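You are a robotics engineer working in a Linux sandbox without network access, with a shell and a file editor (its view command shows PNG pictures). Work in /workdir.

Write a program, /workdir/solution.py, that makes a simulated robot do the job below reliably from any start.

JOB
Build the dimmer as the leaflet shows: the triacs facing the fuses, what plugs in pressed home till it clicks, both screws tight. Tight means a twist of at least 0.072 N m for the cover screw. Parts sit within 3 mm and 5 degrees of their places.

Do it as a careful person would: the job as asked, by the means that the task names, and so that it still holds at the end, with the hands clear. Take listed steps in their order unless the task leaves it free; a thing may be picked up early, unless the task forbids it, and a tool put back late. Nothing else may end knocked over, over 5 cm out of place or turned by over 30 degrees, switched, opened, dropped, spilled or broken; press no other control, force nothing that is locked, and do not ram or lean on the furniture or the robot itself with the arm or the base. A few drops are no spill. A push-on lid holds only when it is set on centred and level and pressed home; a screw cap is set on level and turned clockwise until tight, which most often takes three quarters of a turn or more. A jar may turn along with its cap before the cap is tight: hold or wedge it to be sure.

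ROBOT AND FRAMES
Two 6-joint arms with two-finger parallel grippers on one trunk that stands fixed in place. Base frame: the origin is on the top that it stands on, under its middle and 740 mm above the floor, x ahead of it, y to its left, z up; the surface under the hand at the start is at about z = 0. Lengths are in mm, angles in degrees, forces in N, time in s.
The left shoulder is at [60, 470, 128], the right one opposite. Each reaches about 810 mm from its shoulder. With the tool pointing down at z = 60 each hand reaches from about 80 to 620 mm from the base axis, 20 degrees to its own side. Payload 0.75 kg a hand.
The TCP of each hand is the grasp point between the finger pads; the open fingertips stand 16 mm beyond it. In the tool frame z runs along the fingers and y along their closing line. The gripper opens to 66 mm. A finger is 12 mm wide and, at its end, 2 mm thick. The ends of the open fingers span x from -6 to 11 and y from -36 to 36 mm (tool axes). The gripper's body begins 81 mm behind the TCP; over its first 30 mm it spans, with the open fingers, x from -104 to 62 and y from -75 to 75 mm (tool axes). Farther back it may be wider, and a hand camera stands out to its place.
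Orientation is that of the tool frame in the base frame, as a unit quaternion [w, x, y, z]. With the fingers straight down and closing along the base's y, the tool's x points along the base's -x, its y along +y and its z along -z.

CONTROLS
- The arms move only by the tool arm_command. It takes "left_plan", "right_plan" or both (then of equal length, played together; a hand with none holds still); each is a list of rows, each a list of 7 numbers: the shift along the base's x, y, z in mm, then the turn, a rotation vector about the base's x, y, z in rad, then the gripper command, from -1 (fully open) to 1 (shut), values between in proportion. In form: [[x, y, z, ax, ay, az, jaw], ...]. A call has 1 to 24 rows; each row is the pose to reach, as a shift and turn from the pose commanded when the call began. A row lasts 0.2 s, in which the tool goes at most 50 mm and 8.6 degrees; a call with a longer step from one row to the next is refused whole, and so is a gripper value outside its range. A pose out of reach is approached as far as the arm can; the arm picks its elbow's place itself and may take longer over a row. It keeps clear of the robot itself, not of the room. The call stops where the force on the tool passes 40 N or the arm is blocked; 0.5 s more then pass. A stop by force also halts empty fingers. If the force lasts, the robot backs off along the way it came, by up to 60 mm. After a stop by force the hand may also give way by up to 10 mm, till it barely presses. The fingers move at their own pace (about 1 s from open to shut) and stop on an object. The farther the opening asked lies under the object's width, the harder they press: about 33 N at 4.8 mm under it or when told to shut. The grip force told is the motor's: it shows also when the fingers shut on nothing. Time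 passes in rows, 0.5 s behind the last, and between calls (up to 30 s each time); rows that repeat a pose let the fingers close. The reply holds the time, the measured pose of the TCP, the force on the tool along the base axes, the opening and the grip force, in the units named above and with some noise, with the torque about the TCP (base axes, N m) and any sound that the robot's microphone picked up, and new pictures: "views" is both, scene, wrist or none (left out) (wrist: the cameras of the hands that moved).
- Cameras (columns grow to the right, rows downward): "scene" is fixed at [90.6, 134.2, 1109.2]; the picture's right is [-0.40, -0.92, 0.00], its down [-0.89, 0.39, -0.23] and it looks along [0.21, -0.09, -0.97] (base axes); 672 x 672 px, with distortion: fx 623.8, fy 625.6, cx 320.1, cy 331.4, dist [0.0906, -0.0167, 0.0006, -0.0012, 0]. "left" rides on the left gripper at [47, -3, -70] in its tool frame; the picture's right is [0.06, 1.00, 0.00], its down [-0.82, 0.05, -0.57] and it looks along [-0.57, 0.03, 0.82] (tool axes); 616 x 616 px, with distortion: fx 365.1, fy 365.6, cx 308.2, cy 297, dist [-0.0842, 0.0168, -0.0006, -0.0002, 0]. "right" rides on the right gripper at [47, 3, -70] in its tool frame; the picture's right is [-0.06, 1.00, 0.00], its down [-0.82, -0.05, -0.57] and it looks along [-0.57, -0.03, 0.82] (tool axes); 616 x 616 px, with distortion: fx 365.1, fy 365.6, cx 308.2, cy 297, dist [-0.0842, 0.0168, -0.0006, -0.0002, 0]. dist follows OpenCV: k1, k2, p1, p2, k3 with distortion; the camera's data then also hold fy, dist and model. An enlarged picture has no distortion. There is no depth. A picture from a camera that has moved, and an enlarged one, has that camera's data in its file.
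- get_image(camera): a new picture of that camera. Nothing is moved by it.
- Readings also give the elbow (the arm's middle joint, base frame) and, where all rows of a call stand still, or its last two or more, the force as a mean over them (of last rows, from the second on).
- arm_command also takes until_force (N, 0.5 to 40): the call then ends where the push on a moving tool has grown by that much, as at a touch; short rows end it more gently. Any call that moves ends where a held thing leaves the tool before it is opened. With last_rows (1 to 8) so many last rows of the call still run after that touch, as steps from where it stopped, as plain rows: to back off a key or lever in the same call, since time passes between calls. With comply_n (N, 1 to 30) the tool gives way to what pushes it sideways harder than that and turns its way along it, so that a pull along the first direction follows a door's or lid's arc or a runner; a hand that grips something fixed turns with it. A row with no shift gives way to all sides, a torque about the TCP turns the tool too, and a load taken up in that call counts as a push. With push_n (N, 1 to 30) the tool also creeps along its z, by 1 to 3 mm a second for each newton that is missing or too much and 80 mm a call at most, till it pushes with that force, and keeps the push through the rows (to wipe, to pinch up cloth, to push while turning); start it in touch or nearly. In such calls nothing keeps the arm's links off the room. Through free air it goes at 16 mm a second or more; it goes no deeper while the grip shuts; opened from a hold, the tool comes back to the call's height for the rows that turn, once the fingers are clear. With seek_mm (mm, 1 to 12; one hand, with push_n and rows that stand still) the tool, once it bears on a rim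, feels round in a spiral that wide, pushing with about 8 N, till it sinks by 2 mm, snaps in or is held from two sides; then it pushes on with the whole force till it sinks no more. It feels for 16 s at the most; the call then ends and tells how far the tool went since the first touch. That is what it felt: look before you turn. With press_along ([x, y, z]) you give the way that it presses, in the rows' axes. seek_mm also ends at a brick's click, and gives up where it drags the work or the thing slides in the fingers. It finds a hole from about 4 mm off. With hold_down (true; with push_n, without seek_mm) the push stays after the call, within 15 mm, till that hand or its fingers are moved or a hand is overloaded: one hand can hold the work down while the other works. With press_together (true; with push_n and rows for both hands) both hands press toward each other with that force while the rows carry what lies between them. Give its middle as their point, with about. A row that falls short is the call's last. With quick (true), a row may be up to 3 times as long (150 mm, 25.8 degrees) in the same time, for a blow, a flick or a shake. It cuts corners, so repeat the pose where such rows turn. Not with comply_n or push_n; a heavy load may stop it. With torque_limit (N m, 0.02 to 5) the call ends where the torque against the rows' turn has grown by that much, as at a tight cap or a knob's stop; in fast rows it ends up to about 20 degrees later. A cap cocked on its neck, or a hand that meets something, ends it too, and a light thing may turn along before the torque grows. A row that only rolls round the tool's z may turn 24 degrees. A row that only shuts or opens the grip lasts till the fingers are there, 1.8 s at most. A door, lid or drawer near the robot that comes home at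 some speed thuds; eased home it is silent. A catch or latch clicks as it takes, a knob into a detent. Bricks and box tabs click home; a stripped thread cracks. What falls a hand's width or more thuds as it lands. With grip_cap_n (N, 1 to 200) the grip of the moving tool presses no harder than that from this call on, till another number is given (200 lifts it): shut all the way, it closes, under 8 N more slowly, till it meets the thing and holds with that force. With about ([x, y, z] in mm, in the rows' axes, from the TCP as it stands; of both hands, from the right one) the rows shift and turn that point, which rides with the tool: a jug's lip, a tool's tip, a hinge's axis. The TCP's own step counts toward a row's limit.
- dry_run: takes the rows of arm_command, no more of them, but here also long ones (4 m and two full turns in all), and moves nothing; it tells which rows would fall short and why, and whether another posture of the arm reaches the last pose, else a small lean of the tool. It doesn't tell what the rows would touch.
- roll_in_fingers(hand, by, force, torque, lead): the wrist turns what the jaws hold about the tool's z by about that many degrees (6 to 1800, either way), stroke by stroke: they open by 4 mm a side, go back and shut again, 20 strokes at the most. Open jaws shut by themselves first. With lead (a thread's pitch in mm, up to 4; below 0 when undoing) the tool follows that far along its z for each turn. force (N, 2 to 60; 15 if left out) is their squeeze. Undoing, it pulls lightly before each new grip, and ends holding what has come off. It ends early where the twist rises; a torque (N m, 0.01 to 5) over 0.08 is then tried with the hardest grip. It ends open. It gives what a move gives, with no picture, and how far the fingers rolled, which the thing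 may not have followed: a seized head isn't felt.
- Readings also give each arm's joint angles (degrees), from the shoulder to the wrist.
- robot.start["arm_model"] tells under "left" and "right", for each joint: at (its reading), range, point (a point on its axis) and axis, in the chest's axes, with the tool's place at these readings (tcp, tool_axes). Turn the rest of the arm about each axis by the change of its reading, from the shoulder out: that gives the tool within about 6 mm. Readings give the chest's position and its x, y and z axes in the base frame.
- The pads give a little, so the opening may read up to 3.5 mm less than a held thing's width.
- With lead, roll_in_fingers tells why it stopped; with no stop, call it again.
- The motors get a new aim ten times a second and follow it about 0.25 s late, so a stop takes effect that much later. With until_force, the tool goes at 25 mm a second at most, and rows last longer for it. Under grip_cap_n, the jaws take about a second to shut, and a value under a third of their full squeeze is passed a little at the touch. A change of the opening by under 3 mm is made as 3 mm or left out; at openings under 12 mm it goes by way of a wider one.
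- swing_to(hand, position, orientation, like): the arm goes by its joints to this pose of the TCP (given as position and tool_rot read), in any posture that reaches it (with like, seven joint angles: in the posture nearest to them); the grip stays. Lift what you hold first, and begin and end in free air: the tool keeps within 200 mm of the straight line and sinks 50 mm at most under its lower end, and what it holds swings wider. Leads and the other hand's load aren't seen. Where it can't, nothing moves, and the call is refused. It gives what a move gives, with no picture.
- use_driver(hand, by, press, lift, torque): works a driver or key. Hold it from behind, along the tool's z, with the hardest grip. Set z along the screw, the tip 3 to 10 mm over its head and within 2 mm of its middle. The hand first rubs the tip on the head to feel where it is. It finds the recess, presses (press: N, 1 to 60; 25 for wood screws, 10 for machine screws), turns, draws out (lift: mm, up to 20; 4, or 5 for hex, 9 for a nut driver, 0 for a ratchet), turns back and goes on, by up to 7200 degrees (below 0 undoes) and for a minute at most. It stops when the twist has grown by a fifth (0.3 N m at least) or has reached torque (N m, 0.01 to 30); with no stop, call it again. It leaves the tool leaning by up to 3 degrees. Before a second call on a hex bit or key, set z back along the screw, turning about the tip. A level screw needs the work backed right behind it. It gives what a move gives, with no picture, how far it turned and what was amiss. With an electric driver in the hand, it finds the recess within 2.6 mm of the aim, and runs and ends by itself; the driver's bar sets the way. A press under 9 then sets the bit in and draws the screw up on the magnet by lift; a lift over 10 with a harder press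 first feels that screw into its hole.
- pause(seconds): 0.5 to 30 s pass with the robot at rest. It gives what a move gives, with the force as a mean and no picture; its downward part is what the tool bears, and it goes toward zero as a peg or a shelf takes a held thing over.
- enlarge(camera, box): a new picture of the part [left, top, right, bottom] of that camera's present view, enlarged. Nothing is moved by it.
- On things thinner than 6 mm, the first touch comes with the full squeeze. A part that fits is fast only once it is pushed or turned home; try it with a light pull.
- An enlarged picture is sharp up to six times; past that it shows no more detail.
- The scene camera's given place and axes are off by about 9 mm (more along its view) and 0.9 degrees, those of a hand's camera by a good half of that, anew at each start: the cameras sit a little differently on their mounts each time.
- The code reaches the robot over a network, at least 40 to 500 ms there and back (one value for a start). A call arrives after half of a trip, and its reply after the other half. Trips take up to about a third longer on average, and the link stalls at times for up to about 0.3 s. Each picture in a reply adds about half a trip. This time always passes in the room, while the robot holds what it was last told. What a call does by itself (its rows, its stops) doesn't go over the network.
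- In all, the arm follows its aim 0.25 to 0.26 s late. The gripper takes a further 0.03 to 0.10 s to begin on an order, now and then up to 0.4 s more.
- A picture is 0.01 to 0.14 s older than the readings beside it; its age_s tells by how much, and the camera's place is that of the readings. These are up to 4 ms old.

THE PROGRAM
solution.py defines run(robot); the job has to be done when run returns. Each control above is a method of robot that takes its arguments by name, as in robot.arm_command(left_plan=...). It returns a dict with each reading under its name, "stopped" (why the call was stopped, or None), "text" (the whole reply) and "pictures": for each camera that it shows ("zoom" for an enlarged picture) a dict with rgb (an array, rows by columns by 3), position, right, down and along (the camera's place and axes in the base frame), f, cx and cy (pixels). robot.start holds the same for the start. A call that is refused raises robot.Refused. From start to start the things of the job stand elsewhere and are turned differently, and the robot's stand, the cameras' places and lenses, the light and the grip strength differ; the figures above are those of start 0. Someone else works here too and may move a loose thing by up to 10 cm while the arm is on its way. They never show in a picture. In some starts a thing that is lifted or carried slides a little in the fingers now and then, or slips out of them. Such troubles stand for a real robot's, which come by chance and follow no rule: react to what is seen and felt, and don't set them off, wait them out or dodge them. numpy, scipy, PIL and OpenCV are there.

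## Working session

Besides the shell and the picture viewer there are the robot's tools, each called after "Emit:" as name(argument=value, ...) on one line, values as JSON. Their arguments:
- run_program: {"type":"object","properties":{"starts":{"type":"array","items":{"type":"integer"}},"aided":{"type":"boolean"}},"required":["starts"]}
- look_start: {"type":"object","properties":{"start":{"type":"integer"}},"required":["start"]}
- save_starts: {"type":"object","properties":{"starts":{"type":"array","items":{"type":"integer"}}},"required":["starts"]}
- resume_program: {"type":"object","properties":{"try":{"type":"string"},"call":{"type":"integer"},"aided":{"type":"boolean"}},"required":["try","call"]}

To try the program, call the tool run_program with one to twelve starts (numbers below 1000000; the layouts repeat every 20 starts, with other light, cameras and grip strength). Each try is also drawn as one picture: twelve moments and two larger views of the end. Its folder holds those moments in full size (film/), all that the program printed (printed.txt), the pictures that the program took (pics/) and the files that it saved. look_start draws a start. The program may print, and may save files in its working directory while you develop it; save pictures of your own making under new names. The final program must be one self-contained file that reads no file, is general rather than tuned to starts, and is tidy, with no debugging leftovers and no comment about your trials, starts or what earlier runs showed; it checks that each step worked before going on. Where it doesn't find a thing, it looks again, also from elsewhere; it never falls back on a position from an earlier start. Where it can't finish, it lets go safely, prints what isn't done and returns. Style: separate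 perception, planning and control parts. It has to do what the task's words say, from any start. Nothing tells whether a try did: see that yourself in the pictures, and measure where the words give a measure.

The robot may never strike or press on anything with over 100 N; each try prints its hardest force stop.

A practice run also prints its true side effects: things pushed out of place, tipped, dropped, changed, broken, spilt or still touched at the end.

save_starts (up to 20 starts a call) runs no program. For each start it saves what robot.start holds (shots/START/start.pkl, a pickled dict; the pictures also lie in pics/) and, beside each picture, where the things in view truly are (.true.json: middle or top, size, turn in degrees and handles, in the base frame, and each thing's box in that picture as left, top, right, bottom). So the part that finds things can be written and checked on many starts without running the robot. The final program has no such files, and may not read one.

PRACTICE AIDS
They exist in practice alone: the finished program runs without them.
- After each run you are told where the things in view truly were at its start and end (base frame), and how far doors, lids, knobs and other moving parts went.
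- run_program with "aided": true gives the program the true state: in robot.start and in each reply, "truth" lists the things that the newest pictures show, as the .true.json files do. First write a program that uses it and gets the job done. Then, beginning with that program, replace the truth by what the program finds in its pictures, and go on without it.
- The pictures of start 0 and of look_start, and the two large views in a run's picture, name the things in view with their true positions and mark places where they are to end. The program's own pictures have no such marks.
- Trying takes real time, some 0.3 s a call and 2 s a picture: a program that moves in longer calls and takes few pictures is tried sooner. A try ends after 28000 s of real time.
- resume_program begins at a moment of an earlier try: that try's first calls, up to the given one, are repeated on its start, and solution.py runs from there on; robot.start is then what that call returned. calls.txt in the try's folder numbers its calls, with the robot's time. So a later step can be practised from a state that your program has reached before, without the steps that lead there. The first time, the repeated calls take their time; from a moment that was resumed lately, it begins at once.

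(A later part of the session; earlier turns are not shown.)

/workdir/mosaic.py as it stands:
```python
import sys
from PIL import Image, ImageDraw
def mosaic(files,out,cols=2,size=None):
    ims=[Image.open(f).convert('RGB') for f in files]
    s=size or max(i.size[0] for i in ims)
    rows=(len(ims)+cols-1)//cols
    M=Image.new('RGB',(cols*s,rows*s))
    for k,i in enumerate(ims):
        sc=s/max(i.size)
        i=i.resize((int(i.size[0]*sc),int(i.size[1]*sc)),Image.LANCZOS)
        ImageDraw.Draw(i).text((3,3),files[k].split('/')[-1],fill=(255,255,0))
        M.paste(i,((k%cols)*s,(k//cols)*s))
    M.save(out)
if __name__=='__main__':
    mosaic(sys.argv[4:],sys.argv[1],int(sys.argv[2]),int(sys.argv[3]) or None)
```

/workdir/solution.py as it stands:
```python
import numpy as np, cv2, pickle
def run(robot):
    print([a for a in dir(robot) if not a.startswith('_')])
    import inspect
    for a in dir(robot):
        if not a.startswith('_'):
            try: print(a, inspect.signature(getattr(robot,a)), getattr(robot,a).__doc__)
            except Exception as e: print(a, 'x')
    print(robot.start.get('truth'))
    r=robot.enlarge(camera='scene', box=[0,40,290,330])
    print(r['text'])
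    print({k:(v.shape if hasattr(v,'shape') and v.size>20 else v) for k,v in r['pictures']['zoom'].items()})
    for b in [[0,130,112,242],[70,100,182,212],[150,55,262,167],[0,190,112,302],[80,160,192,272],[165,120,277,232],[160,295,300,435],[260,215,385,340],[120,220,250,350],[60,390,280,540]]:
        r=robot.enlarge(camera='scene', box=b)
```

View /tmp/a.png

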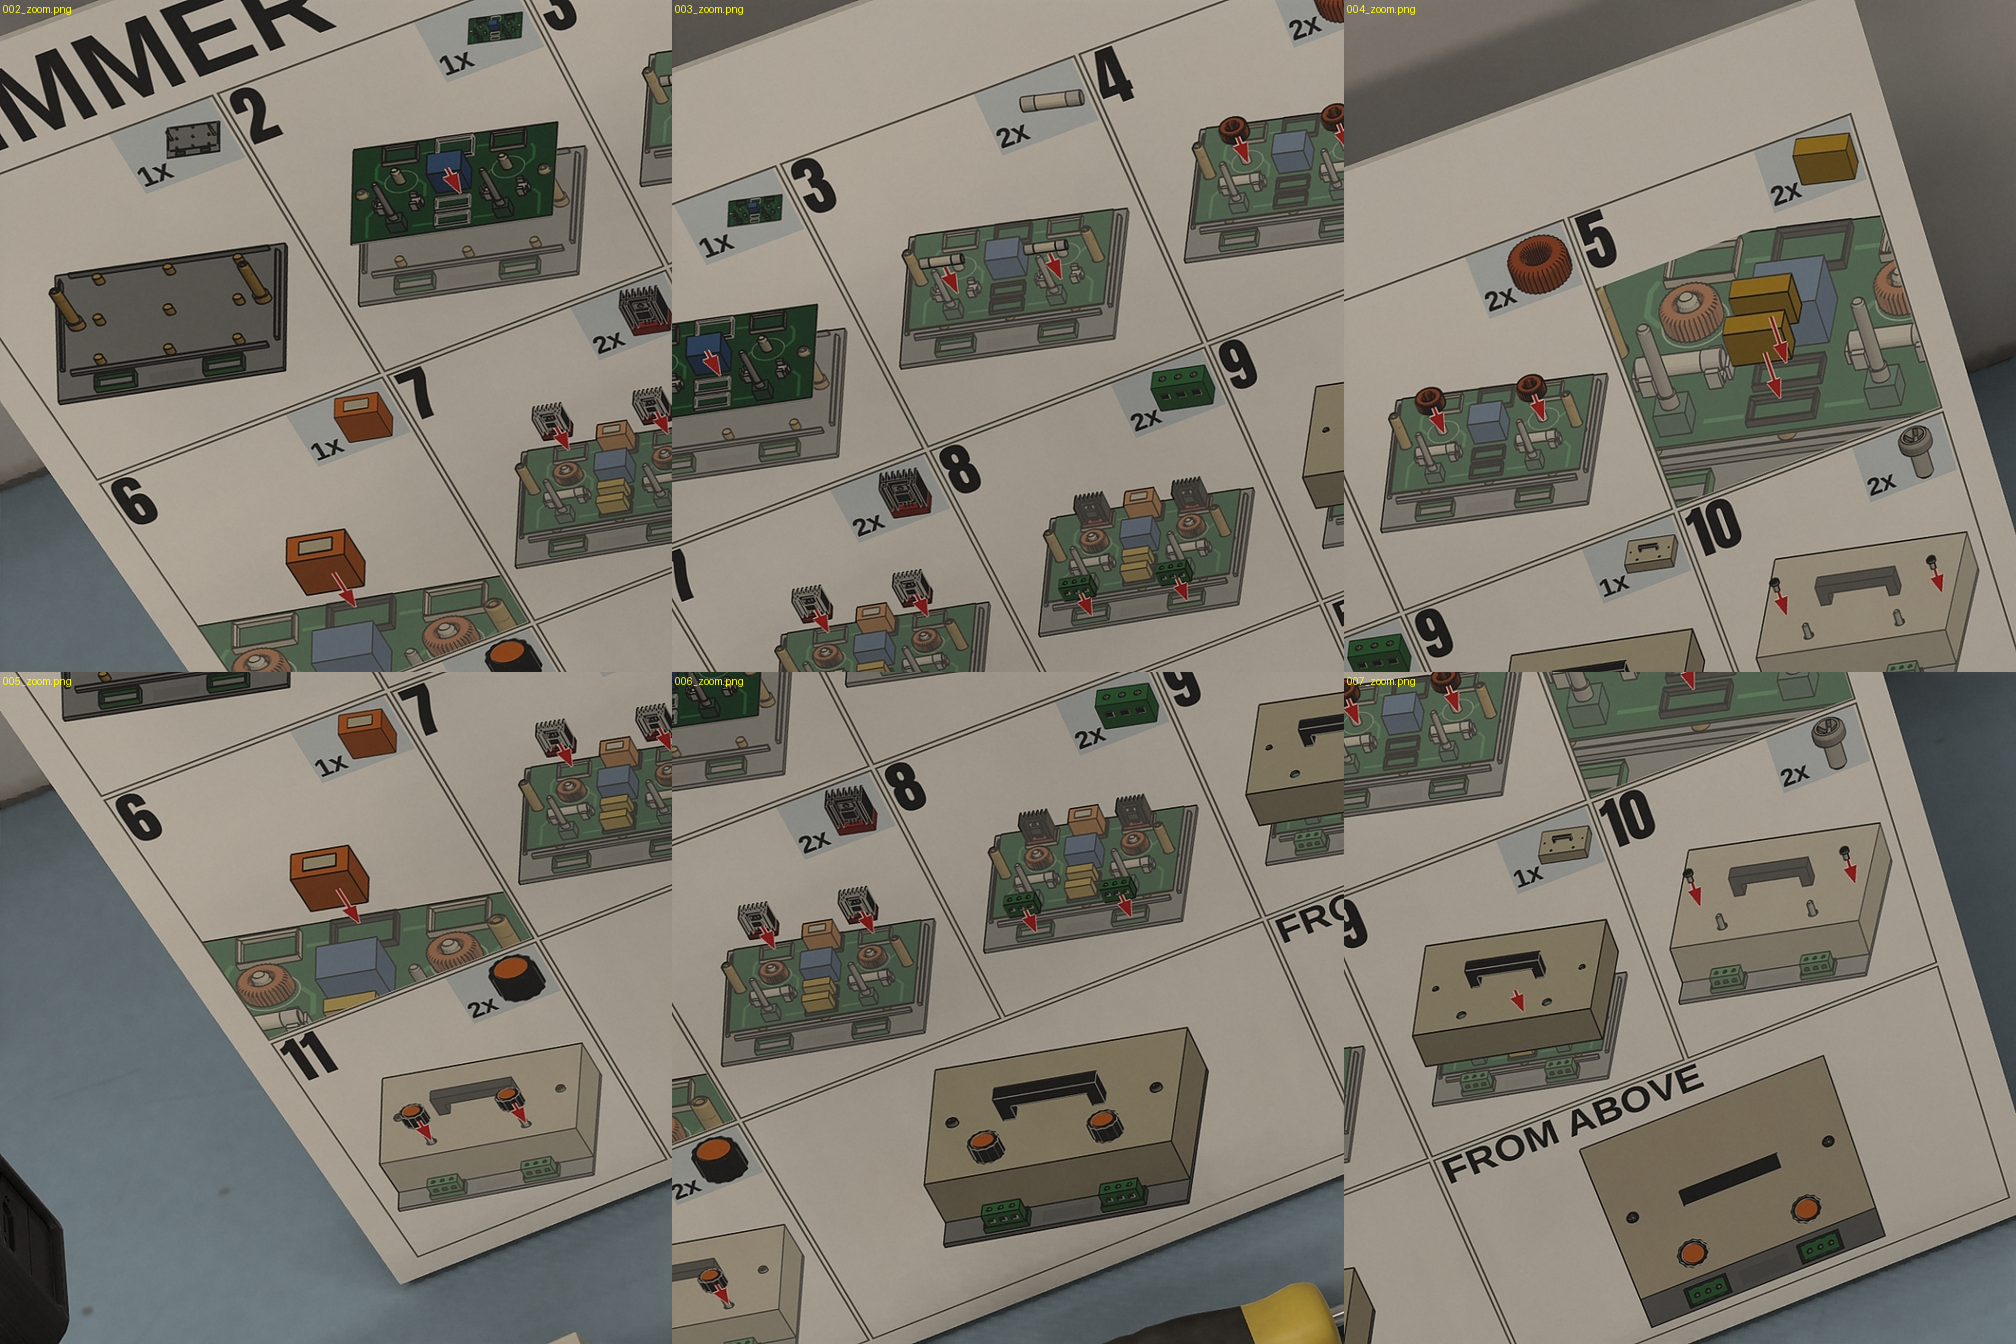

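View /tmp/b.png

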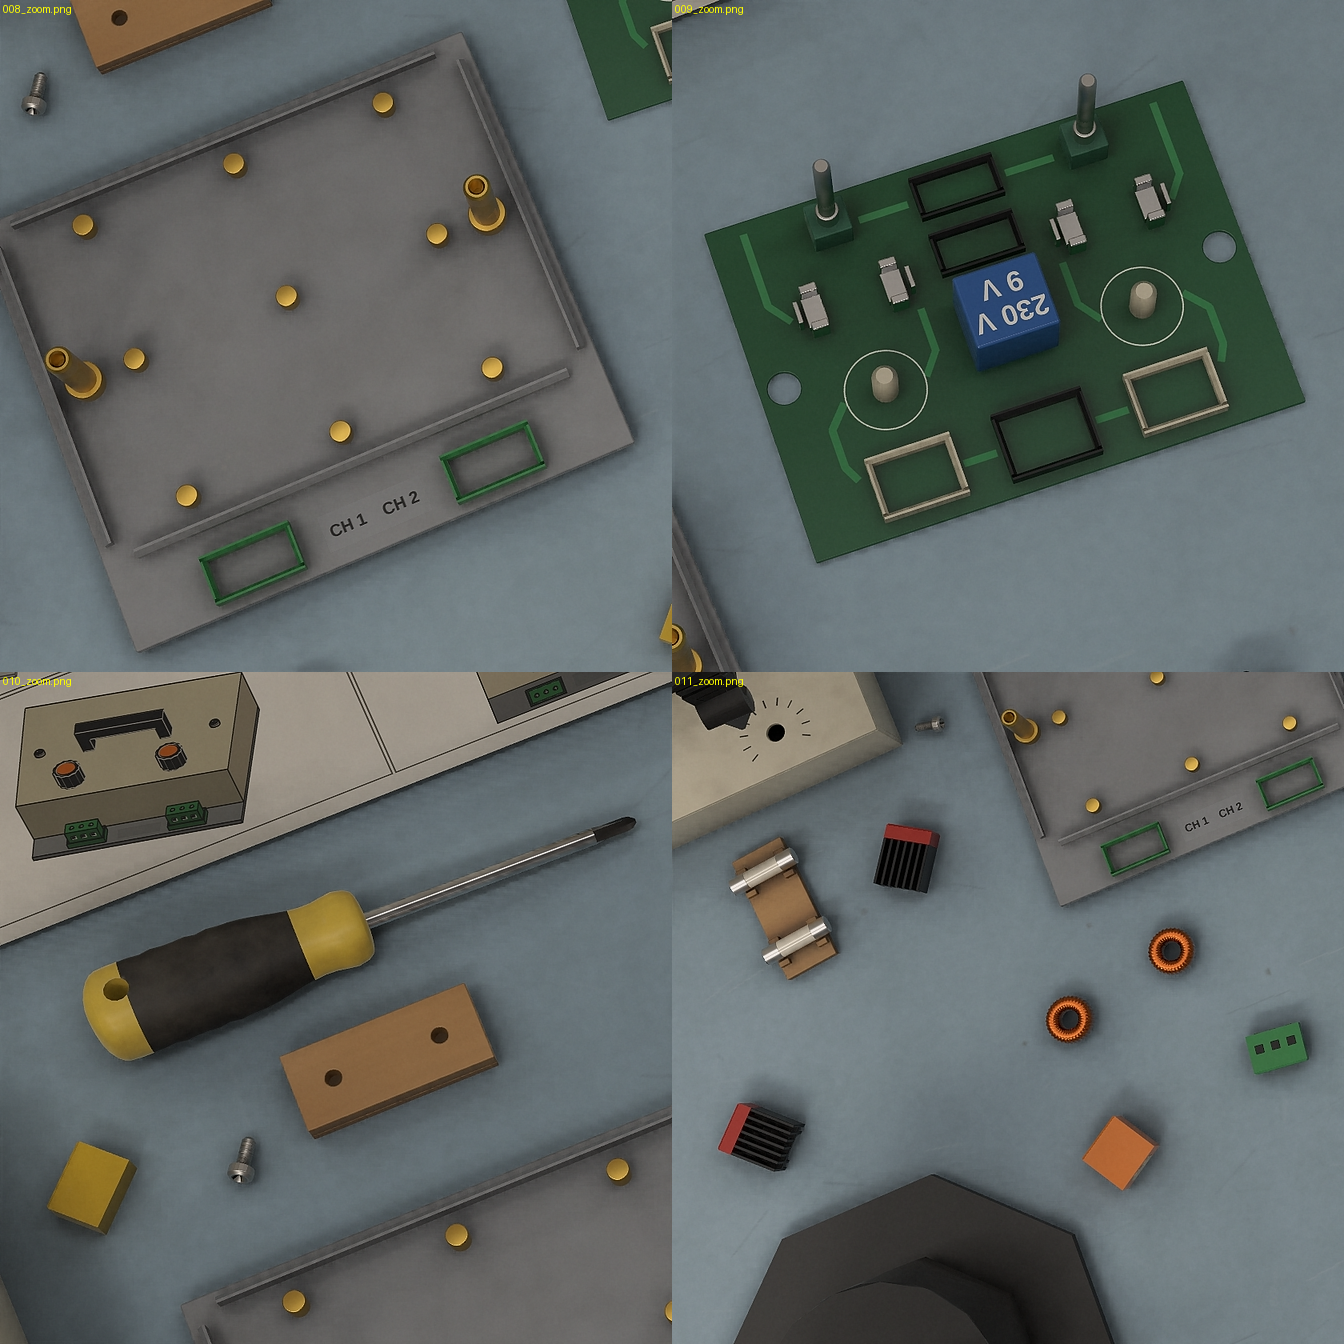

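```bash
cd /workdir; python3 -c "
import json,collections,pickle,numpy as np
T=collections.defaultdict(list)
for s in range(20):
    th=json.load(open(f'shots/{s}/pics/000_scene.true.json'))['things']
    d=pickle.load(open(f'shots/{s}/start.pkl','rb'))
    p=d['pictures']['scene']
    print(s,len(th),p['position'],p['along'],p['f'],d['pictures']['left']['f'],d['left_position'],d['right_position'],d['chest position'], d['arm_model']['left']['point'][1])
    for t in th: T[t['name']].append((s,t))
for n,l in T.items():
    c=np.array([t['centre'] for s,t in l])
    print(n,len(l),set(tuple(t['size']) for s,t in l),collections.Counter(t['tilt'] for s,t in l),c.min(0),c.max(0))
    if n in('dimmer board','dimmer cover'): print([(s,t['centre'][:2],t['yaw']) for s,t in l])
"
```

```text
0 16 [  90.6  134.2 1109.2] [ 0.2104 -0.0914 -0.9733] 623.8 365.1 [369.8, 410.7, 267.7] [395.4, -469.1, 203.2] [-0.0, 0.0, 128.1] [60.0, 470.0, 0.0]
1 16 [ 116.2  344.  1131.1] [ 0.1739 -0.1633 -0.9711] 686.3 365.1 [295.3, 297.0, 292.7] [287.6, -25.4, 232.6] [0.1, -0.1, 128.1] [60.0, 470.0, 0.0]
2 16 [ 142.3 -129.4 1114.6] [ 0.1577  0.3006 -0.9406] 706.7 365.1 [273.7, 350.3, 333.3] [395.6, -470.2, 203.2] [0.1, -0.1, 127.8] [60.0, 470.0, 0.0]
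3 16 [ 158.7  -60.  1039.8] [ 0.1592  0.2975 -0.9414] 727.5 365.1 [296.7, 295.6, 339.4] [351.4, -31.9, 210.3] [-0.1, 0.1, 127.9] [60.0, 470.0, 0.0]
4 16 [ -21.2  297.4 1084.4] [ 0.3064 -0.1358 -0.9422] 608.6 365.1 [329.2, 474.4, 265.5] [288.3, -3.1, 208.9] [0.0, -0.1, 128.0] [60.0, 470.0, 0.0]
5 16 [   1.7  362.3 1030.3] [ 0.3489 -0.1607 -0.9233] 744.4 365.1 [362.6, 265.9, 239.1] [348.2, -55.0, 209.6] [-0.0, -0.1, 127.9] [60.0, 470.0, 0.0]
6 16 [  99.9  209.3 1153.6] [ 0.1958 -0.0903 -0.9765] 626.5 365.1 [339.5, 474.8, 313.5] [395.8, -470.3, 203.6] [0.0, -0.1, 128.1] [60.0, 470.0, 0.0]
7 16 [ 135.2  -40.3 1024. ] [ 0.1791  0.2573 -0.9496] 706.6 365.1 [377.2, 415.8, 250.4] [288.8, 9.9, 210.4] [0.1, -0.1, 127.9] [60.0, 470.0, 0.0]
8 16 [ 107.1 -187.3 1121.7] [ 0.2258  0.2672 -0.9368] 566.5 365.1 [346.0, 377.7, 272.5] [395.3, -471.1, 203.2] [0.0, 0.1, 128.0] [60.0, 470.0, 0.0]
9 16 [ 102.7  217.7 1049.3] [ 0.1846 -0.0042 -0.9828] 738.0 365.1 [299.3, 427.2, 285.6] [288.4, 3.1, 210.6] [0.0, -0.1, 128.1] [60.0, 470.0, 0.0]
10 16 [ 143.2  128.2 1036.9] [ 0.1794  0.0487 -0.9826] 756.5 365.1 [422.4, 396.2, 260.5] [289.4, 8.3, 210.6] [0.1, 0.1, 128.1] [60.0, 470.0, 0.0]
11 16 [ -91.2  109.6 1044. ] [ 0.3073  0.0399 -0.9508] 712.2 365.1 [342.2, 313.2, 238.7] [350.1, -42.2, 209.3] [0.0, 0.1, 128.1] [60.0, 470.0, 0.0]
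12 16 [-100.7  -16.6 1449.9] [ 0.292   0.0091 -0.9564] 751.6 365.1 [273.3, 370.5, 310.6] [395.6, -470.0, 203.4] [-0.1, -0.0, 128.3] [60.0, 470.0, 0.0]
13 16 [-169.6 -495.9  851.8] [ 0.4633  0.5862 -0.6647] 886.4 365.1 [269.6, 377.6, 281.8] [395.5, -470.6, 203.8] [0.0, -0.0, 128.1] [60.0, 470.0, 0.0]
14 16 [ 119.5  453.  1061.7] [ 0.1582 -0.2919 -0.9433] 623.4 365.1 [299.6, 292.4, 325.9] [351.2, -35.1, 210.6] [-0.1, -0.1, 127.9] [60.0, 470.0, 0.0]
15 16 [-122.2  152.1 1403.1] [ 0.2628  0.     -0.9648] 925.1 365.1 [272.6, 225.5, 323.9] [289.1, 7.2, 210.7] [-0.1, 0.0, 128.0] [60.0, 470.0, 0.0]
16 16 [  38.1 -263.2 1082.2] [ 0.1991  0.4279 -0.8817] 719.9 365.1 [328.6, 375.6, 235.6] [395.8, -469.8, 203.4] [0.1, -0.3, 128.2] [60.0, 470.0, 0.0]
17 16 [ -44.1  119.6 1013.1] [ 0.3019  0.025  -0.953 ] 750.0 365.1 [353.2, 222.8, 245.1] [348.7, -56.0, 209.3] [0.1, -0.2, 128.0] [60.0, 470.0, 0.0]
18 16 [ -93.2 -198.9  769.8] [ 0.4722  0.4179 -0.7762] 755.8 365.1 [379.3, 314.7, 245.1] [346.0, -67.8, 209.9] [0.0, -0.0, 127.9] [60.0, 470.0, 0.0]
19 16 [-186.3   53.2 1287.1] [ 0.3879  0.0753 -0.9186] 925.1 365.1 [340.9, 241.8, 259.1] [343.0, -81.9, 210.9] [-0.0, 0.1, 128.0] [60.0, 470.0, 0.0]
dimmer board 20 {(178.0, 126.0, 62.0)} Counter({0: 20}) [ 378. -123.   31.] [503.   9.  31.]
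[(0, [445.0, -14.0], 86.0), (1, [496.0, -35.0], -100.0), (2, [476.0, -68.0], -104.0), (3, [433.0, 9.0], -180.0), (4, [490.0, -27.0], -92.0), (5, [489.0, -50.0], -89.0), (6, [476.0, -38.0], -2.0), (7, [378.0, -62.0], 141.0), (8, [490.0, -33.0], -80.0), (9, [465.0, -19.0], -70.0), (10, [452.0, -46.0], -86.0), (11, [456.0, -66.0], -86.0), (12, [436.0, 6.0], -11.0), (13, [490.0, -3.0], -98.0), (14, [468.0, -46.0], -88.0), (15, [454.0, -123.0], -2.0), (16, [443.0, -63.0], -97.0), (17, [421.0, -96.0], -93.0), (18, [503.0, -1.0], -88.0), (19, [438.0, -37.0], -178.0)]
ring choke 40 {(26.0, 25.0, 13.0)} Counter({0: 40}) [53. 60.  7.] [422. 509.   7.]
dimmer cover 20 {(196.0, 144.0, 81.0)} Counter({0: 20}) [422. 397.  41.] [518. 515.  41.]
[(0, [462.0, 466.0], -88.0), (1, [471.0, 459.0], -93.0), (2, [495.0, 397.0], -90.0), (3, [495.0, 447.0], -90.0), (4, [518.0, 476.0], -88.0), (5, [501.0, 437.0], -89.0), (6, [491.0, 442.0], -93.0), (7, [447.0, 412.0], -93.0), (8, [495.0, 462.0], -97.0), (9, [487.0, 443.0], -93.0), (10, [491.0, 445.0], -94.0), (11, [445.0, 397.0], -90.0), (12, [491.0, 453.0], -88.0), (13, [495.0, 459.0], -90.0), (14, [449.0, 515.0], 99.0), (15, [422.0, 416.0], -178.0), (16, [426.0, 455.0], 5.0), (17, [445.0, 397.0], -90.0), (18, [469.0, 456.0], -71.0), (19, [445.0, 397.0], -90.0)]
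cartridge fuse 40 {(38.0, 10.0, 10.0)} Counter({6: 40}) [173. 408.  11.] [407. 537.  11.]
triac module 40 {(26.0, 18.0, 34.0)} Counter({90: 40}) [89. 14.  9.] [482. 557.   9.]
yellow capacitor 40 {(26.0, 11.0, 20.0)} Counter({90: 40}) [  68. -137.    6.] [592. 327.   6.]
terminal block 40 {(30.0, 14.0, 21.0)} Counter({90: 40}) [  84. -118.    7.] [502. 297.   7.]
black knob 40 {(25.0, 25.0, 18.0)} Counter({0: 40}) [  37. -129.    9.] [482. 214.   9.]
cover screw 39 {(9.0, 9.0, 16.0)} Counter({78: 39}) [ 166. -144.    3.] [514. 387.   3.]
orange relay 1 {(28.0, 20.0, 28.0)} Counter({90: 1}) [253. 362.  10.] [253. 362.  10.]
```

View /tmp/g1.png

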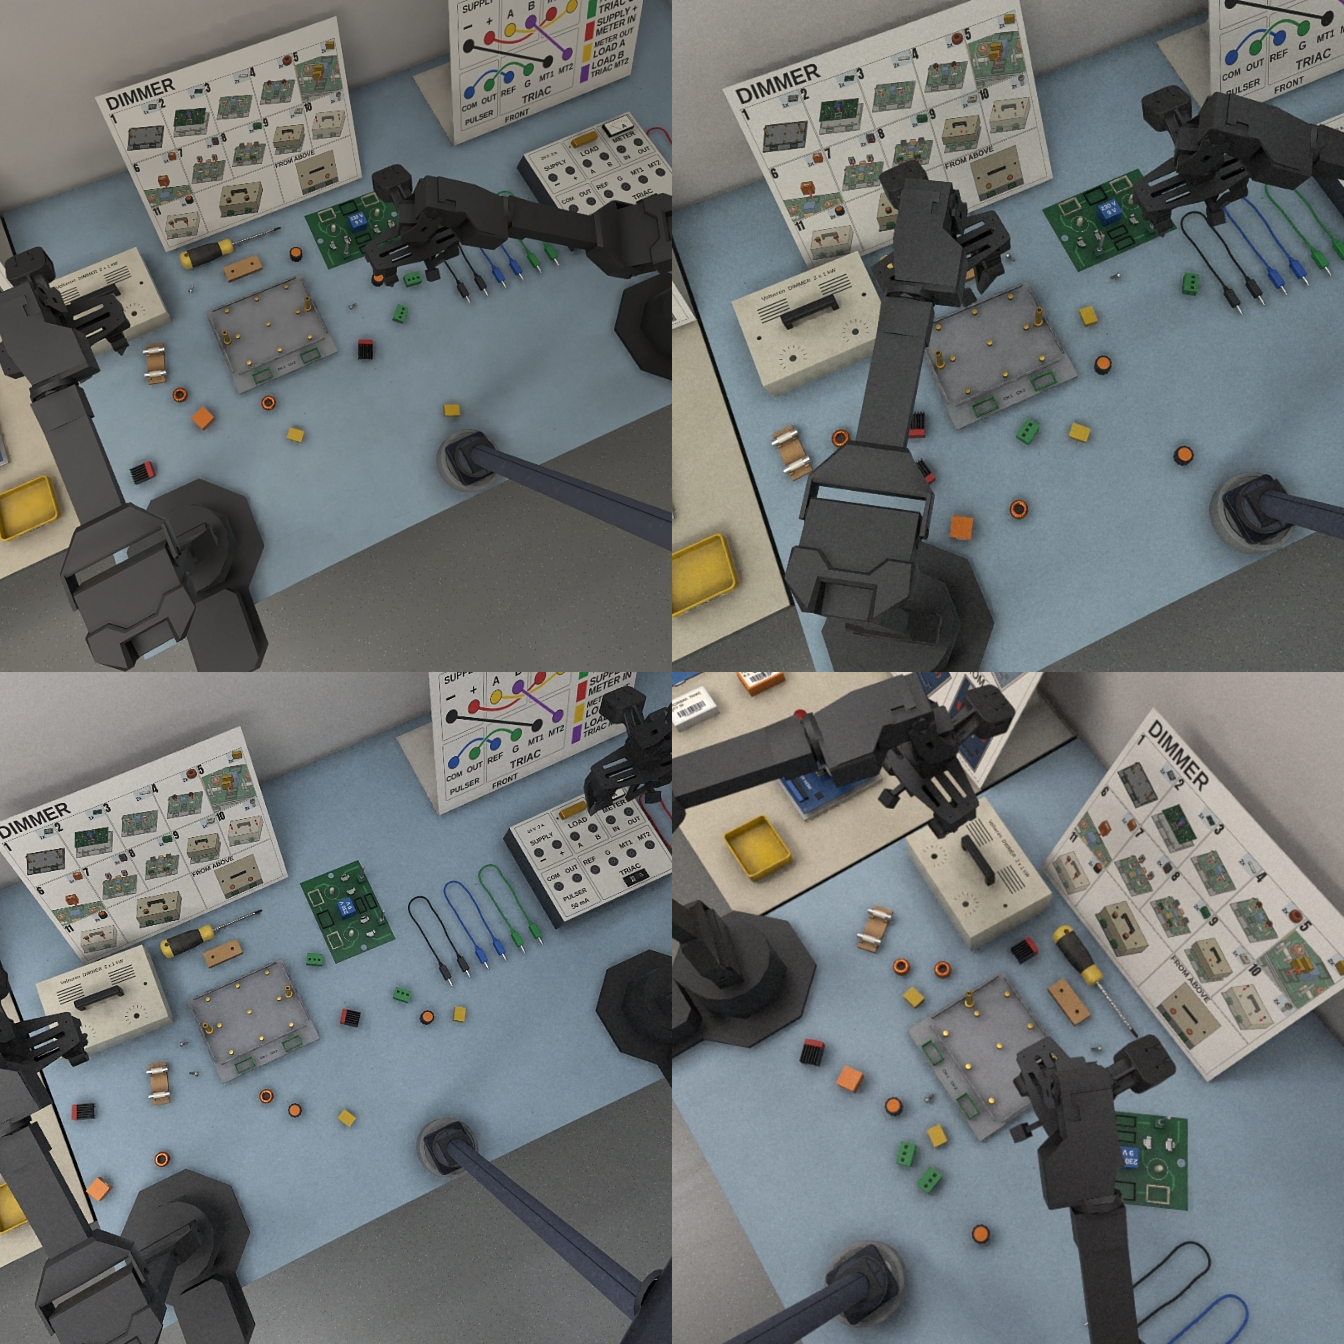

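```bash
cd /workdir; python3 mosaic.py /tmp/a.png 3 600 shots/{8,9,10,11,12,13}/pics/000_scene.png; python3 mosaic.py /tmp/b.png 3 600 shots/{14,15,16,17,18,19}/pics/000_scene.png
```

```text
(no output)
```

View /tmp/a.png

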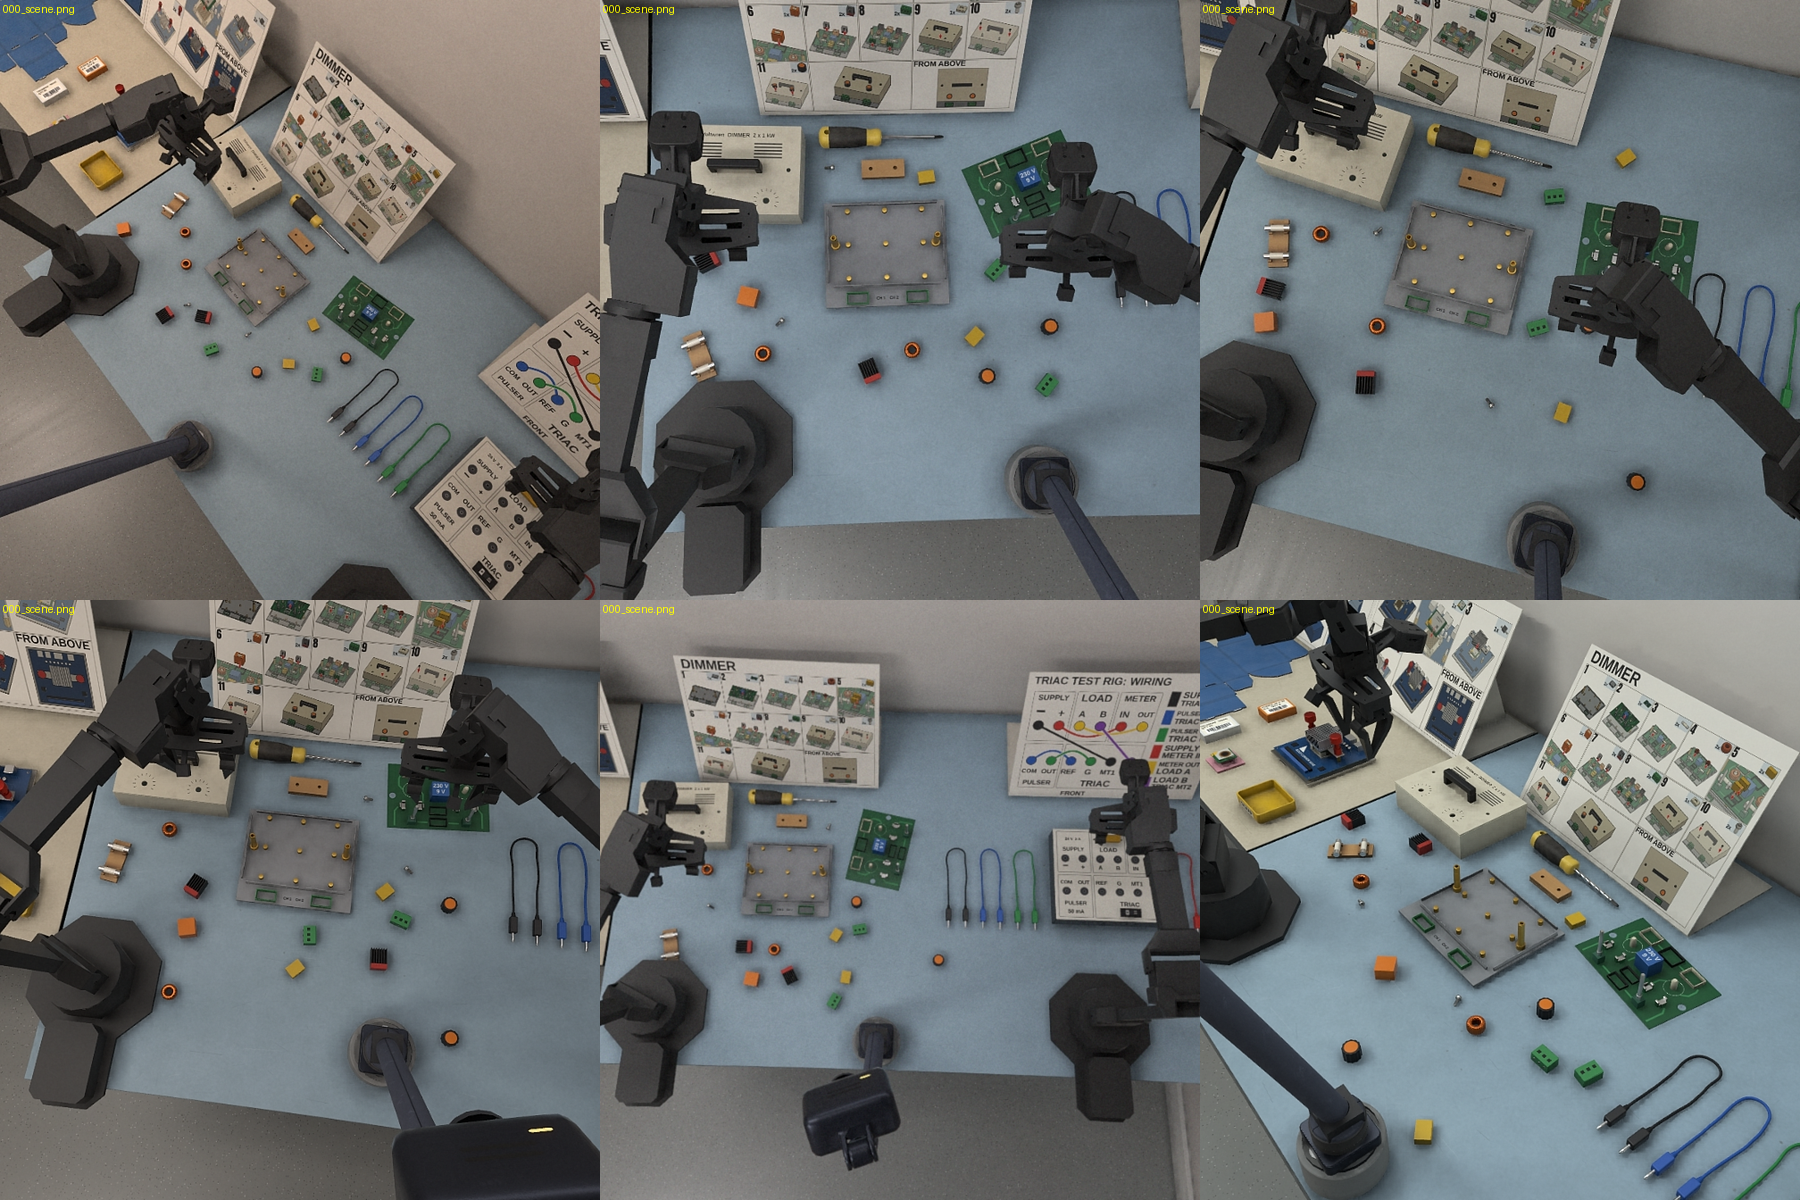

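View /tmp/b.png

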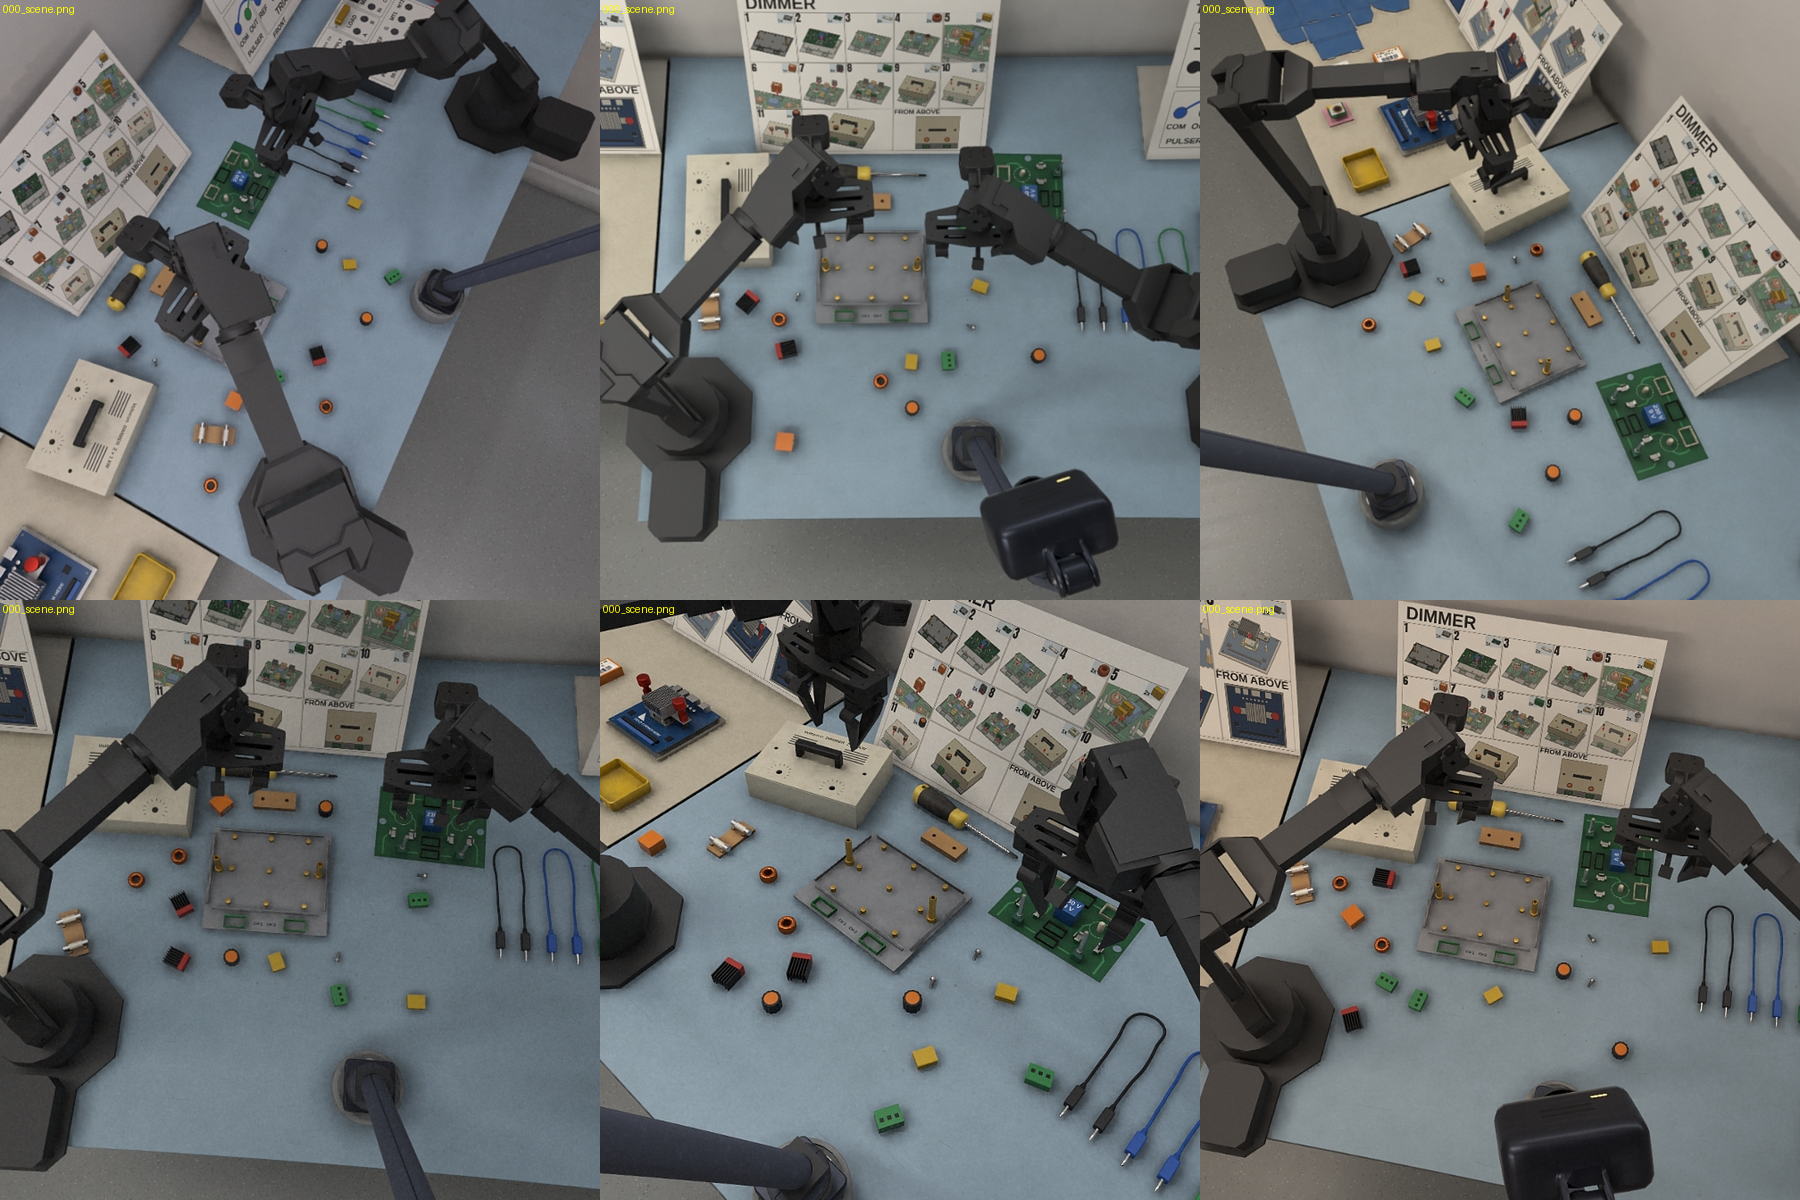

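```bash
mkdir -p /workdir/src /workdir/exp; cd /workdir; cat > exp/lib0.py <<'E'
import numpy as np, cv2, pickle, time
from scipy.spatial.transform import Rotation as Rot
np.set_printoptions(precision=2,suppress=True,linewidth=170)
DOWN=np.diag([-1.,1,-1])
def rz(d): return Rot.from_euler('z',d,degrees=True).as_matrix()
def ry(d): return Rot.from_euler('y',d,degrees=True).as_matrix()
def rx(d): return Rot.from_euler('x',d,degrees=True).as_matrix()
def qm(q): return Rot.from_quat([q[1],q[2],q[3],q[0]]).as_matrix()
def mq(R):
    q=Rot.from_matrix(R).as_quat(); return [q[3],q[0],q[1],q[2]]
LOG=[]
class H:
    def __init__(s,robot,side):
        s.r=robot; s.side=side; s.last=robot.start; s.jaw=-1
        s.cp,s.cR=s.pose()
    def pose(s,r=None):
        r=r or s.last
        return np.array(r[s.side+'_position']),qm(r[s.side+'_tool_rot'])
    def q(s): return np.array(s.last[s.side+'_joint angles'])
    def cmd(s,p,R,jaw=None,step=30,astep=7,hold=2,tag='',**kw):
        if jaw is not None: s.jaw=jaw
        p=np.array(p,float)
        d=p-s.cp; w=Rot.from_matrix(R@s.cR.T).as_rotvec()
        n=int(max(1,np.ceil(np.linalg.norm(d)/step),np.ceil(np.degrees(np.linalg.norm(w))/astep)))
        if n+hold>24:
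            s.cmd(s.cp+d/2,Rot.from_rotvec(w/2).as_matrix()@s.cR,step=step,astep=astep,hold=0)
            return s.cmd(p,R,step=step,astep=astep,hold=hold,tag=tag,**kw)
        rows=[[*(d*min(k,n)/n),*(w*min(k,n)/n),s.jaw] for k in range(1,n+1+hold)]
        rows=[[float(x) for x in r] for r in rows]
        s.last=s.r.arm_command(**{s.side+'_plan':rows},**kw)
        s.cp,s.cR=p,R
        s.log(tag)
        return s.last
    def log(s,tag):
        mp,mR=s.pose()
        print(tag,s.side,'t',s.last['clock'],'cmd',s.cp,'err',mp-s.cp,np.degrees(Rot.from_matrix(mR@s.cR.T).as_rotvec()),'q',s.q(),'F',s.last[s.side+'_wrist_force'],s.last['stopped'])
        LOG.append(dict(tag=tag,side=s.side,cp=s.cp,cR=s.cR,reply={k:v for k,v in s.last.items()}))
def save():
    pickle.dump(LOG,open('log.pkl','wb'))
E
cat > exp/e1.py <<'E'
def run(robot):
    t0=time.time()
    L=H(robot,'left')
    r=L.cmd(L.cp,L.cR); print(r['text']); print(r.keys())
    r=robot.dry_run(left_plan=[[0,-200,-100,0,0,0,-1],[900,0,0,0,0,0,-1]]); print(r)
    for p,R in [([330,200,150],DOWN),([330,200,90],DOWN),([360,200,130],ry(30)@DOWN),([360,200,110],rz(-60)@DOWN),([360,200,110],rz(60)@DOWN),([430,0,130],DOWN),([430,0,130],ry(30)@DOWN),([440,-14,100],rz(-60)@DOWN),([440,-14,100],rz(-120)@DOWN)]:
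        r=L.cmd(p,R,views='wrist',tag='v')
        print([(t['name'],t['centre'],t['size'],t['yaw']) for t in r.get('truth',[])], time.time()-t0)
    print(r['text'])
    save()
E
cat exp/lib0.py exp/e1.py > solution.py
```

```text
(no output)
```

Emit:
run_program(starts=[0], aided=true)

```text
start 0: the program ran to its end; ended at 28 s after 11 calls; force stops 0; side effects: none; picture: runs/003_start0/film.png
truly, at the start (base frame, mm): dimmer board middle [445.0, -14.0, 31.0], turned 86.0 degrees; ring choke middle [222.0, 264.0, 7.0], turned -60.0 degrees; ring choke middle [210.0, 330.0, 7.0], turned -109.0 degrees; dimmer cover middle [462.0, 466.0, 41.0], turned -88.0 degrees; cartridge fuse middle [310.0, 454.0, 11.0], turned -84.0 degrees; triac module middle [217.0, 506.0, 9.0], turned -43.0 degrees; yellow capacitor middle [203.0, 120.0, 6.0], turned 137.0 degrees; terminal block middle [150.0, 230.0, 7.0], turned 82.0 degrees; black knob middle [282.0, -33.0, 9.0], turned 52.0 degrees; cover screw middle [398.0, 347.0, 3.0], turned 127.0 degrees; cartridge fuse middle [354.0, 459.0, 11.0], turned -84.0 degrees; triac module middle [329.0, 383.0, 9.0], turned -122.0 degrees; yellow capacitor middle [495.0, 327.0, 6.0], turned -44.0 degrees; terminal block middle [126.0, 61.0, 7.0], turned -120.0 degrees; black knob middle [299.0, 58.0, 9.0], turned -83.0 degrees; cover screw middle [484.0, 275.0, 3.0], turned 21.0 degrees
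truly, at the end (base frame, mm): dimmer board middle [445.0, -14.0, 31.0], turned 86.0 degrees; ring choke middle [222.0, 264.0, 7.0], turned -60.0 degrees; ring choke middle [210.0, 330.0, 7.0], turned -109.0 degrees; dimmer cover middle [462.0, 466.0, 41.0], turned -88.0 degrees; cartridge fuse middle [310.0, 454.0, 11.0], turned -84.0 degrees; triac module middle [217.0, 506.0, 9.0], turned -43.0 degrees; yellow capacitor middle [203.0, 120.0, 6.0], turned 137.0 degrees; terminal block middle [150.0, 230.0, 7.0], turned 82.0 degrees; black knob middle [282.0, -33.0, 9.0], turned 52.0 degrees; cartridge fuse middle [354.0, 459.0, 11.0], turned -84.0 degrees; yellow capacitor middle [495.0, 327.0, 6.0], turned -44.0 degrees; terminal block middle [126.0, 61.0, 7.0], turned -120.0 degrees; black knob middle [299.0, 58.0, 9.0], turned -83.0 degrees; cover screw middle [484.0, 275.0, 3.0], turned 21.0 degrees; orange relay middle [132.0, 328.0, 10.0], turned -59.0 degrees; triac test rig middle [375.0, -500.0, 30.0], turned -90.0 degrees
0, 16.0], 127.0), ('cartridge fuse', [354.0, 459.0, 11.0], [38.0, 10.0, 10.0], -84.0), ('triac module', [329.0, 383.0, 9.0], [26.0, 18.0, 34.0], -122.0), ('yellow capacitor', [495.0, 327.0, 6.0], [26.0, 11.0, 20.0], -44.0), ('terminal block', [126.0, 61.0, 7.0], [30.0, 14.0, 21.0], -120.0), ('black knob', [299.0, 58.0, 9.0], [25.0, 25.0, 18.0], -83.0), ('cover screw', [484.0, 275.0, 3.0], [9.0, 9.0, 16.0], 21.0)] 18.4553279876709
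v left t 28.0 cmd [440. -14. 100.] err [-12.   27.5  -8. ] [-24.46  17.76   7.69] q [ 41.4  47.8   0.   46.1  30.   81.9 -73.9] F [-10.1, 8.9, -1.4] None
[('dimmer board', [445.0, -14.0, 31.0], [178.0, 126.0, 62.0], 86.0), ('ring choke', [222.0, 264.0, 7.0], [26.0, 25.0, 13.0], -60.0), ('ring choke', [210.0, 330.0, 7.0], [26.0, 25.0, 13.0], -109.0), ('dimmer cover', [462.0, 466.0, 41.0], [196.0, 144.0, 81.0], -88.0), ('cartridge fuse', [310.0, 454.0, 11.0], [38.0, 10.0, 10.0], -84.0), ('triac module', [217.0, 506.0, 9.0], [26.0, 18.0, 34.0], -43.0), ('yellow capacitor', [203.0, 120.0, 6.0], [26.0, 11.0, 20.0], 137.0), ('terminal block', [150.0, 230.0, 7.0], [30.0, 14.0, 21.0], 82.0), ('black knob', [282.0, -33.0, 9.0], [25.0, 25.0, 18.0], 52.0), ('cover screw', [398.0, 347.0, 3.0], [9.0, 9.0, 16.0], 127.0), ('cartridge fuse', [354.0, 459.0, 11.0], [38.0, 10.0, 10.0], -84.0), ('triac module', [329.0, 383.0, 9.0], [26.0, 18.0, 34.0], -122.0), ('yellow capacitor', [495.0, 327.0, 6.0], [26.0, 11.0, 20.0], -44.0), ('terminal block', [126.0, 61.0, 7.0], [30.0, 14.0, 21.0], -120.0), ('black knob', [299.0, 58.0, 9.0], [25.0, 25.0, 18.0], -83.0), ('cover screw', [484.0, 275.0, 3.0], [9.0, 9.0, 16.0], 21.0)] 20.88987112045288
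clock: 28.0
left_position: [428.0, 13.5, 92.0]
left_tool_rot: [0.106, 0.801, 0.539, -0.238]
left_wrist_force: [-10.1, 8.9, -1.4]
left_mean force: [-8.71, 7.51, -1.1]
left_moment: [-0.03, -0.16, 0.12]
left_opening: 66.0
left_grasp_force: 0.0
left_joint angles: [41.4, 47.8, 0.0, 46.1, 30.0, 81.9, -73.9]
left_elbow: [257.0, 296.0, 284.9]
right_position: [395.3, -469.4, 202.6]
right_tool_rot: [-0.006, -0.001, 1.0, 0.002]
right_wrist_force: [0.1, -0.1, 0.2]
right_mean force: [0.38, 0.08, -0.12]
right_moment: [-0.02, 0.03, 0.01]
right_opening: 66.0
right_grasp_force: 0.1
right_joint angles: [0.0, -3.8, 0.0, 99.4, 0.2, 85.2, -0.2]
right_elbow: [98.9, -469.9, 431.0]
left joints allow a turn about the tool's z of: [100.0, -250.0]
chest position: [-0.0, 0.0, 128.1]
chest axes: [[1.0, 0.0, 0.0], [0.0, 1.0, 0.0], [0.0, 0.0, 1.0]]
```

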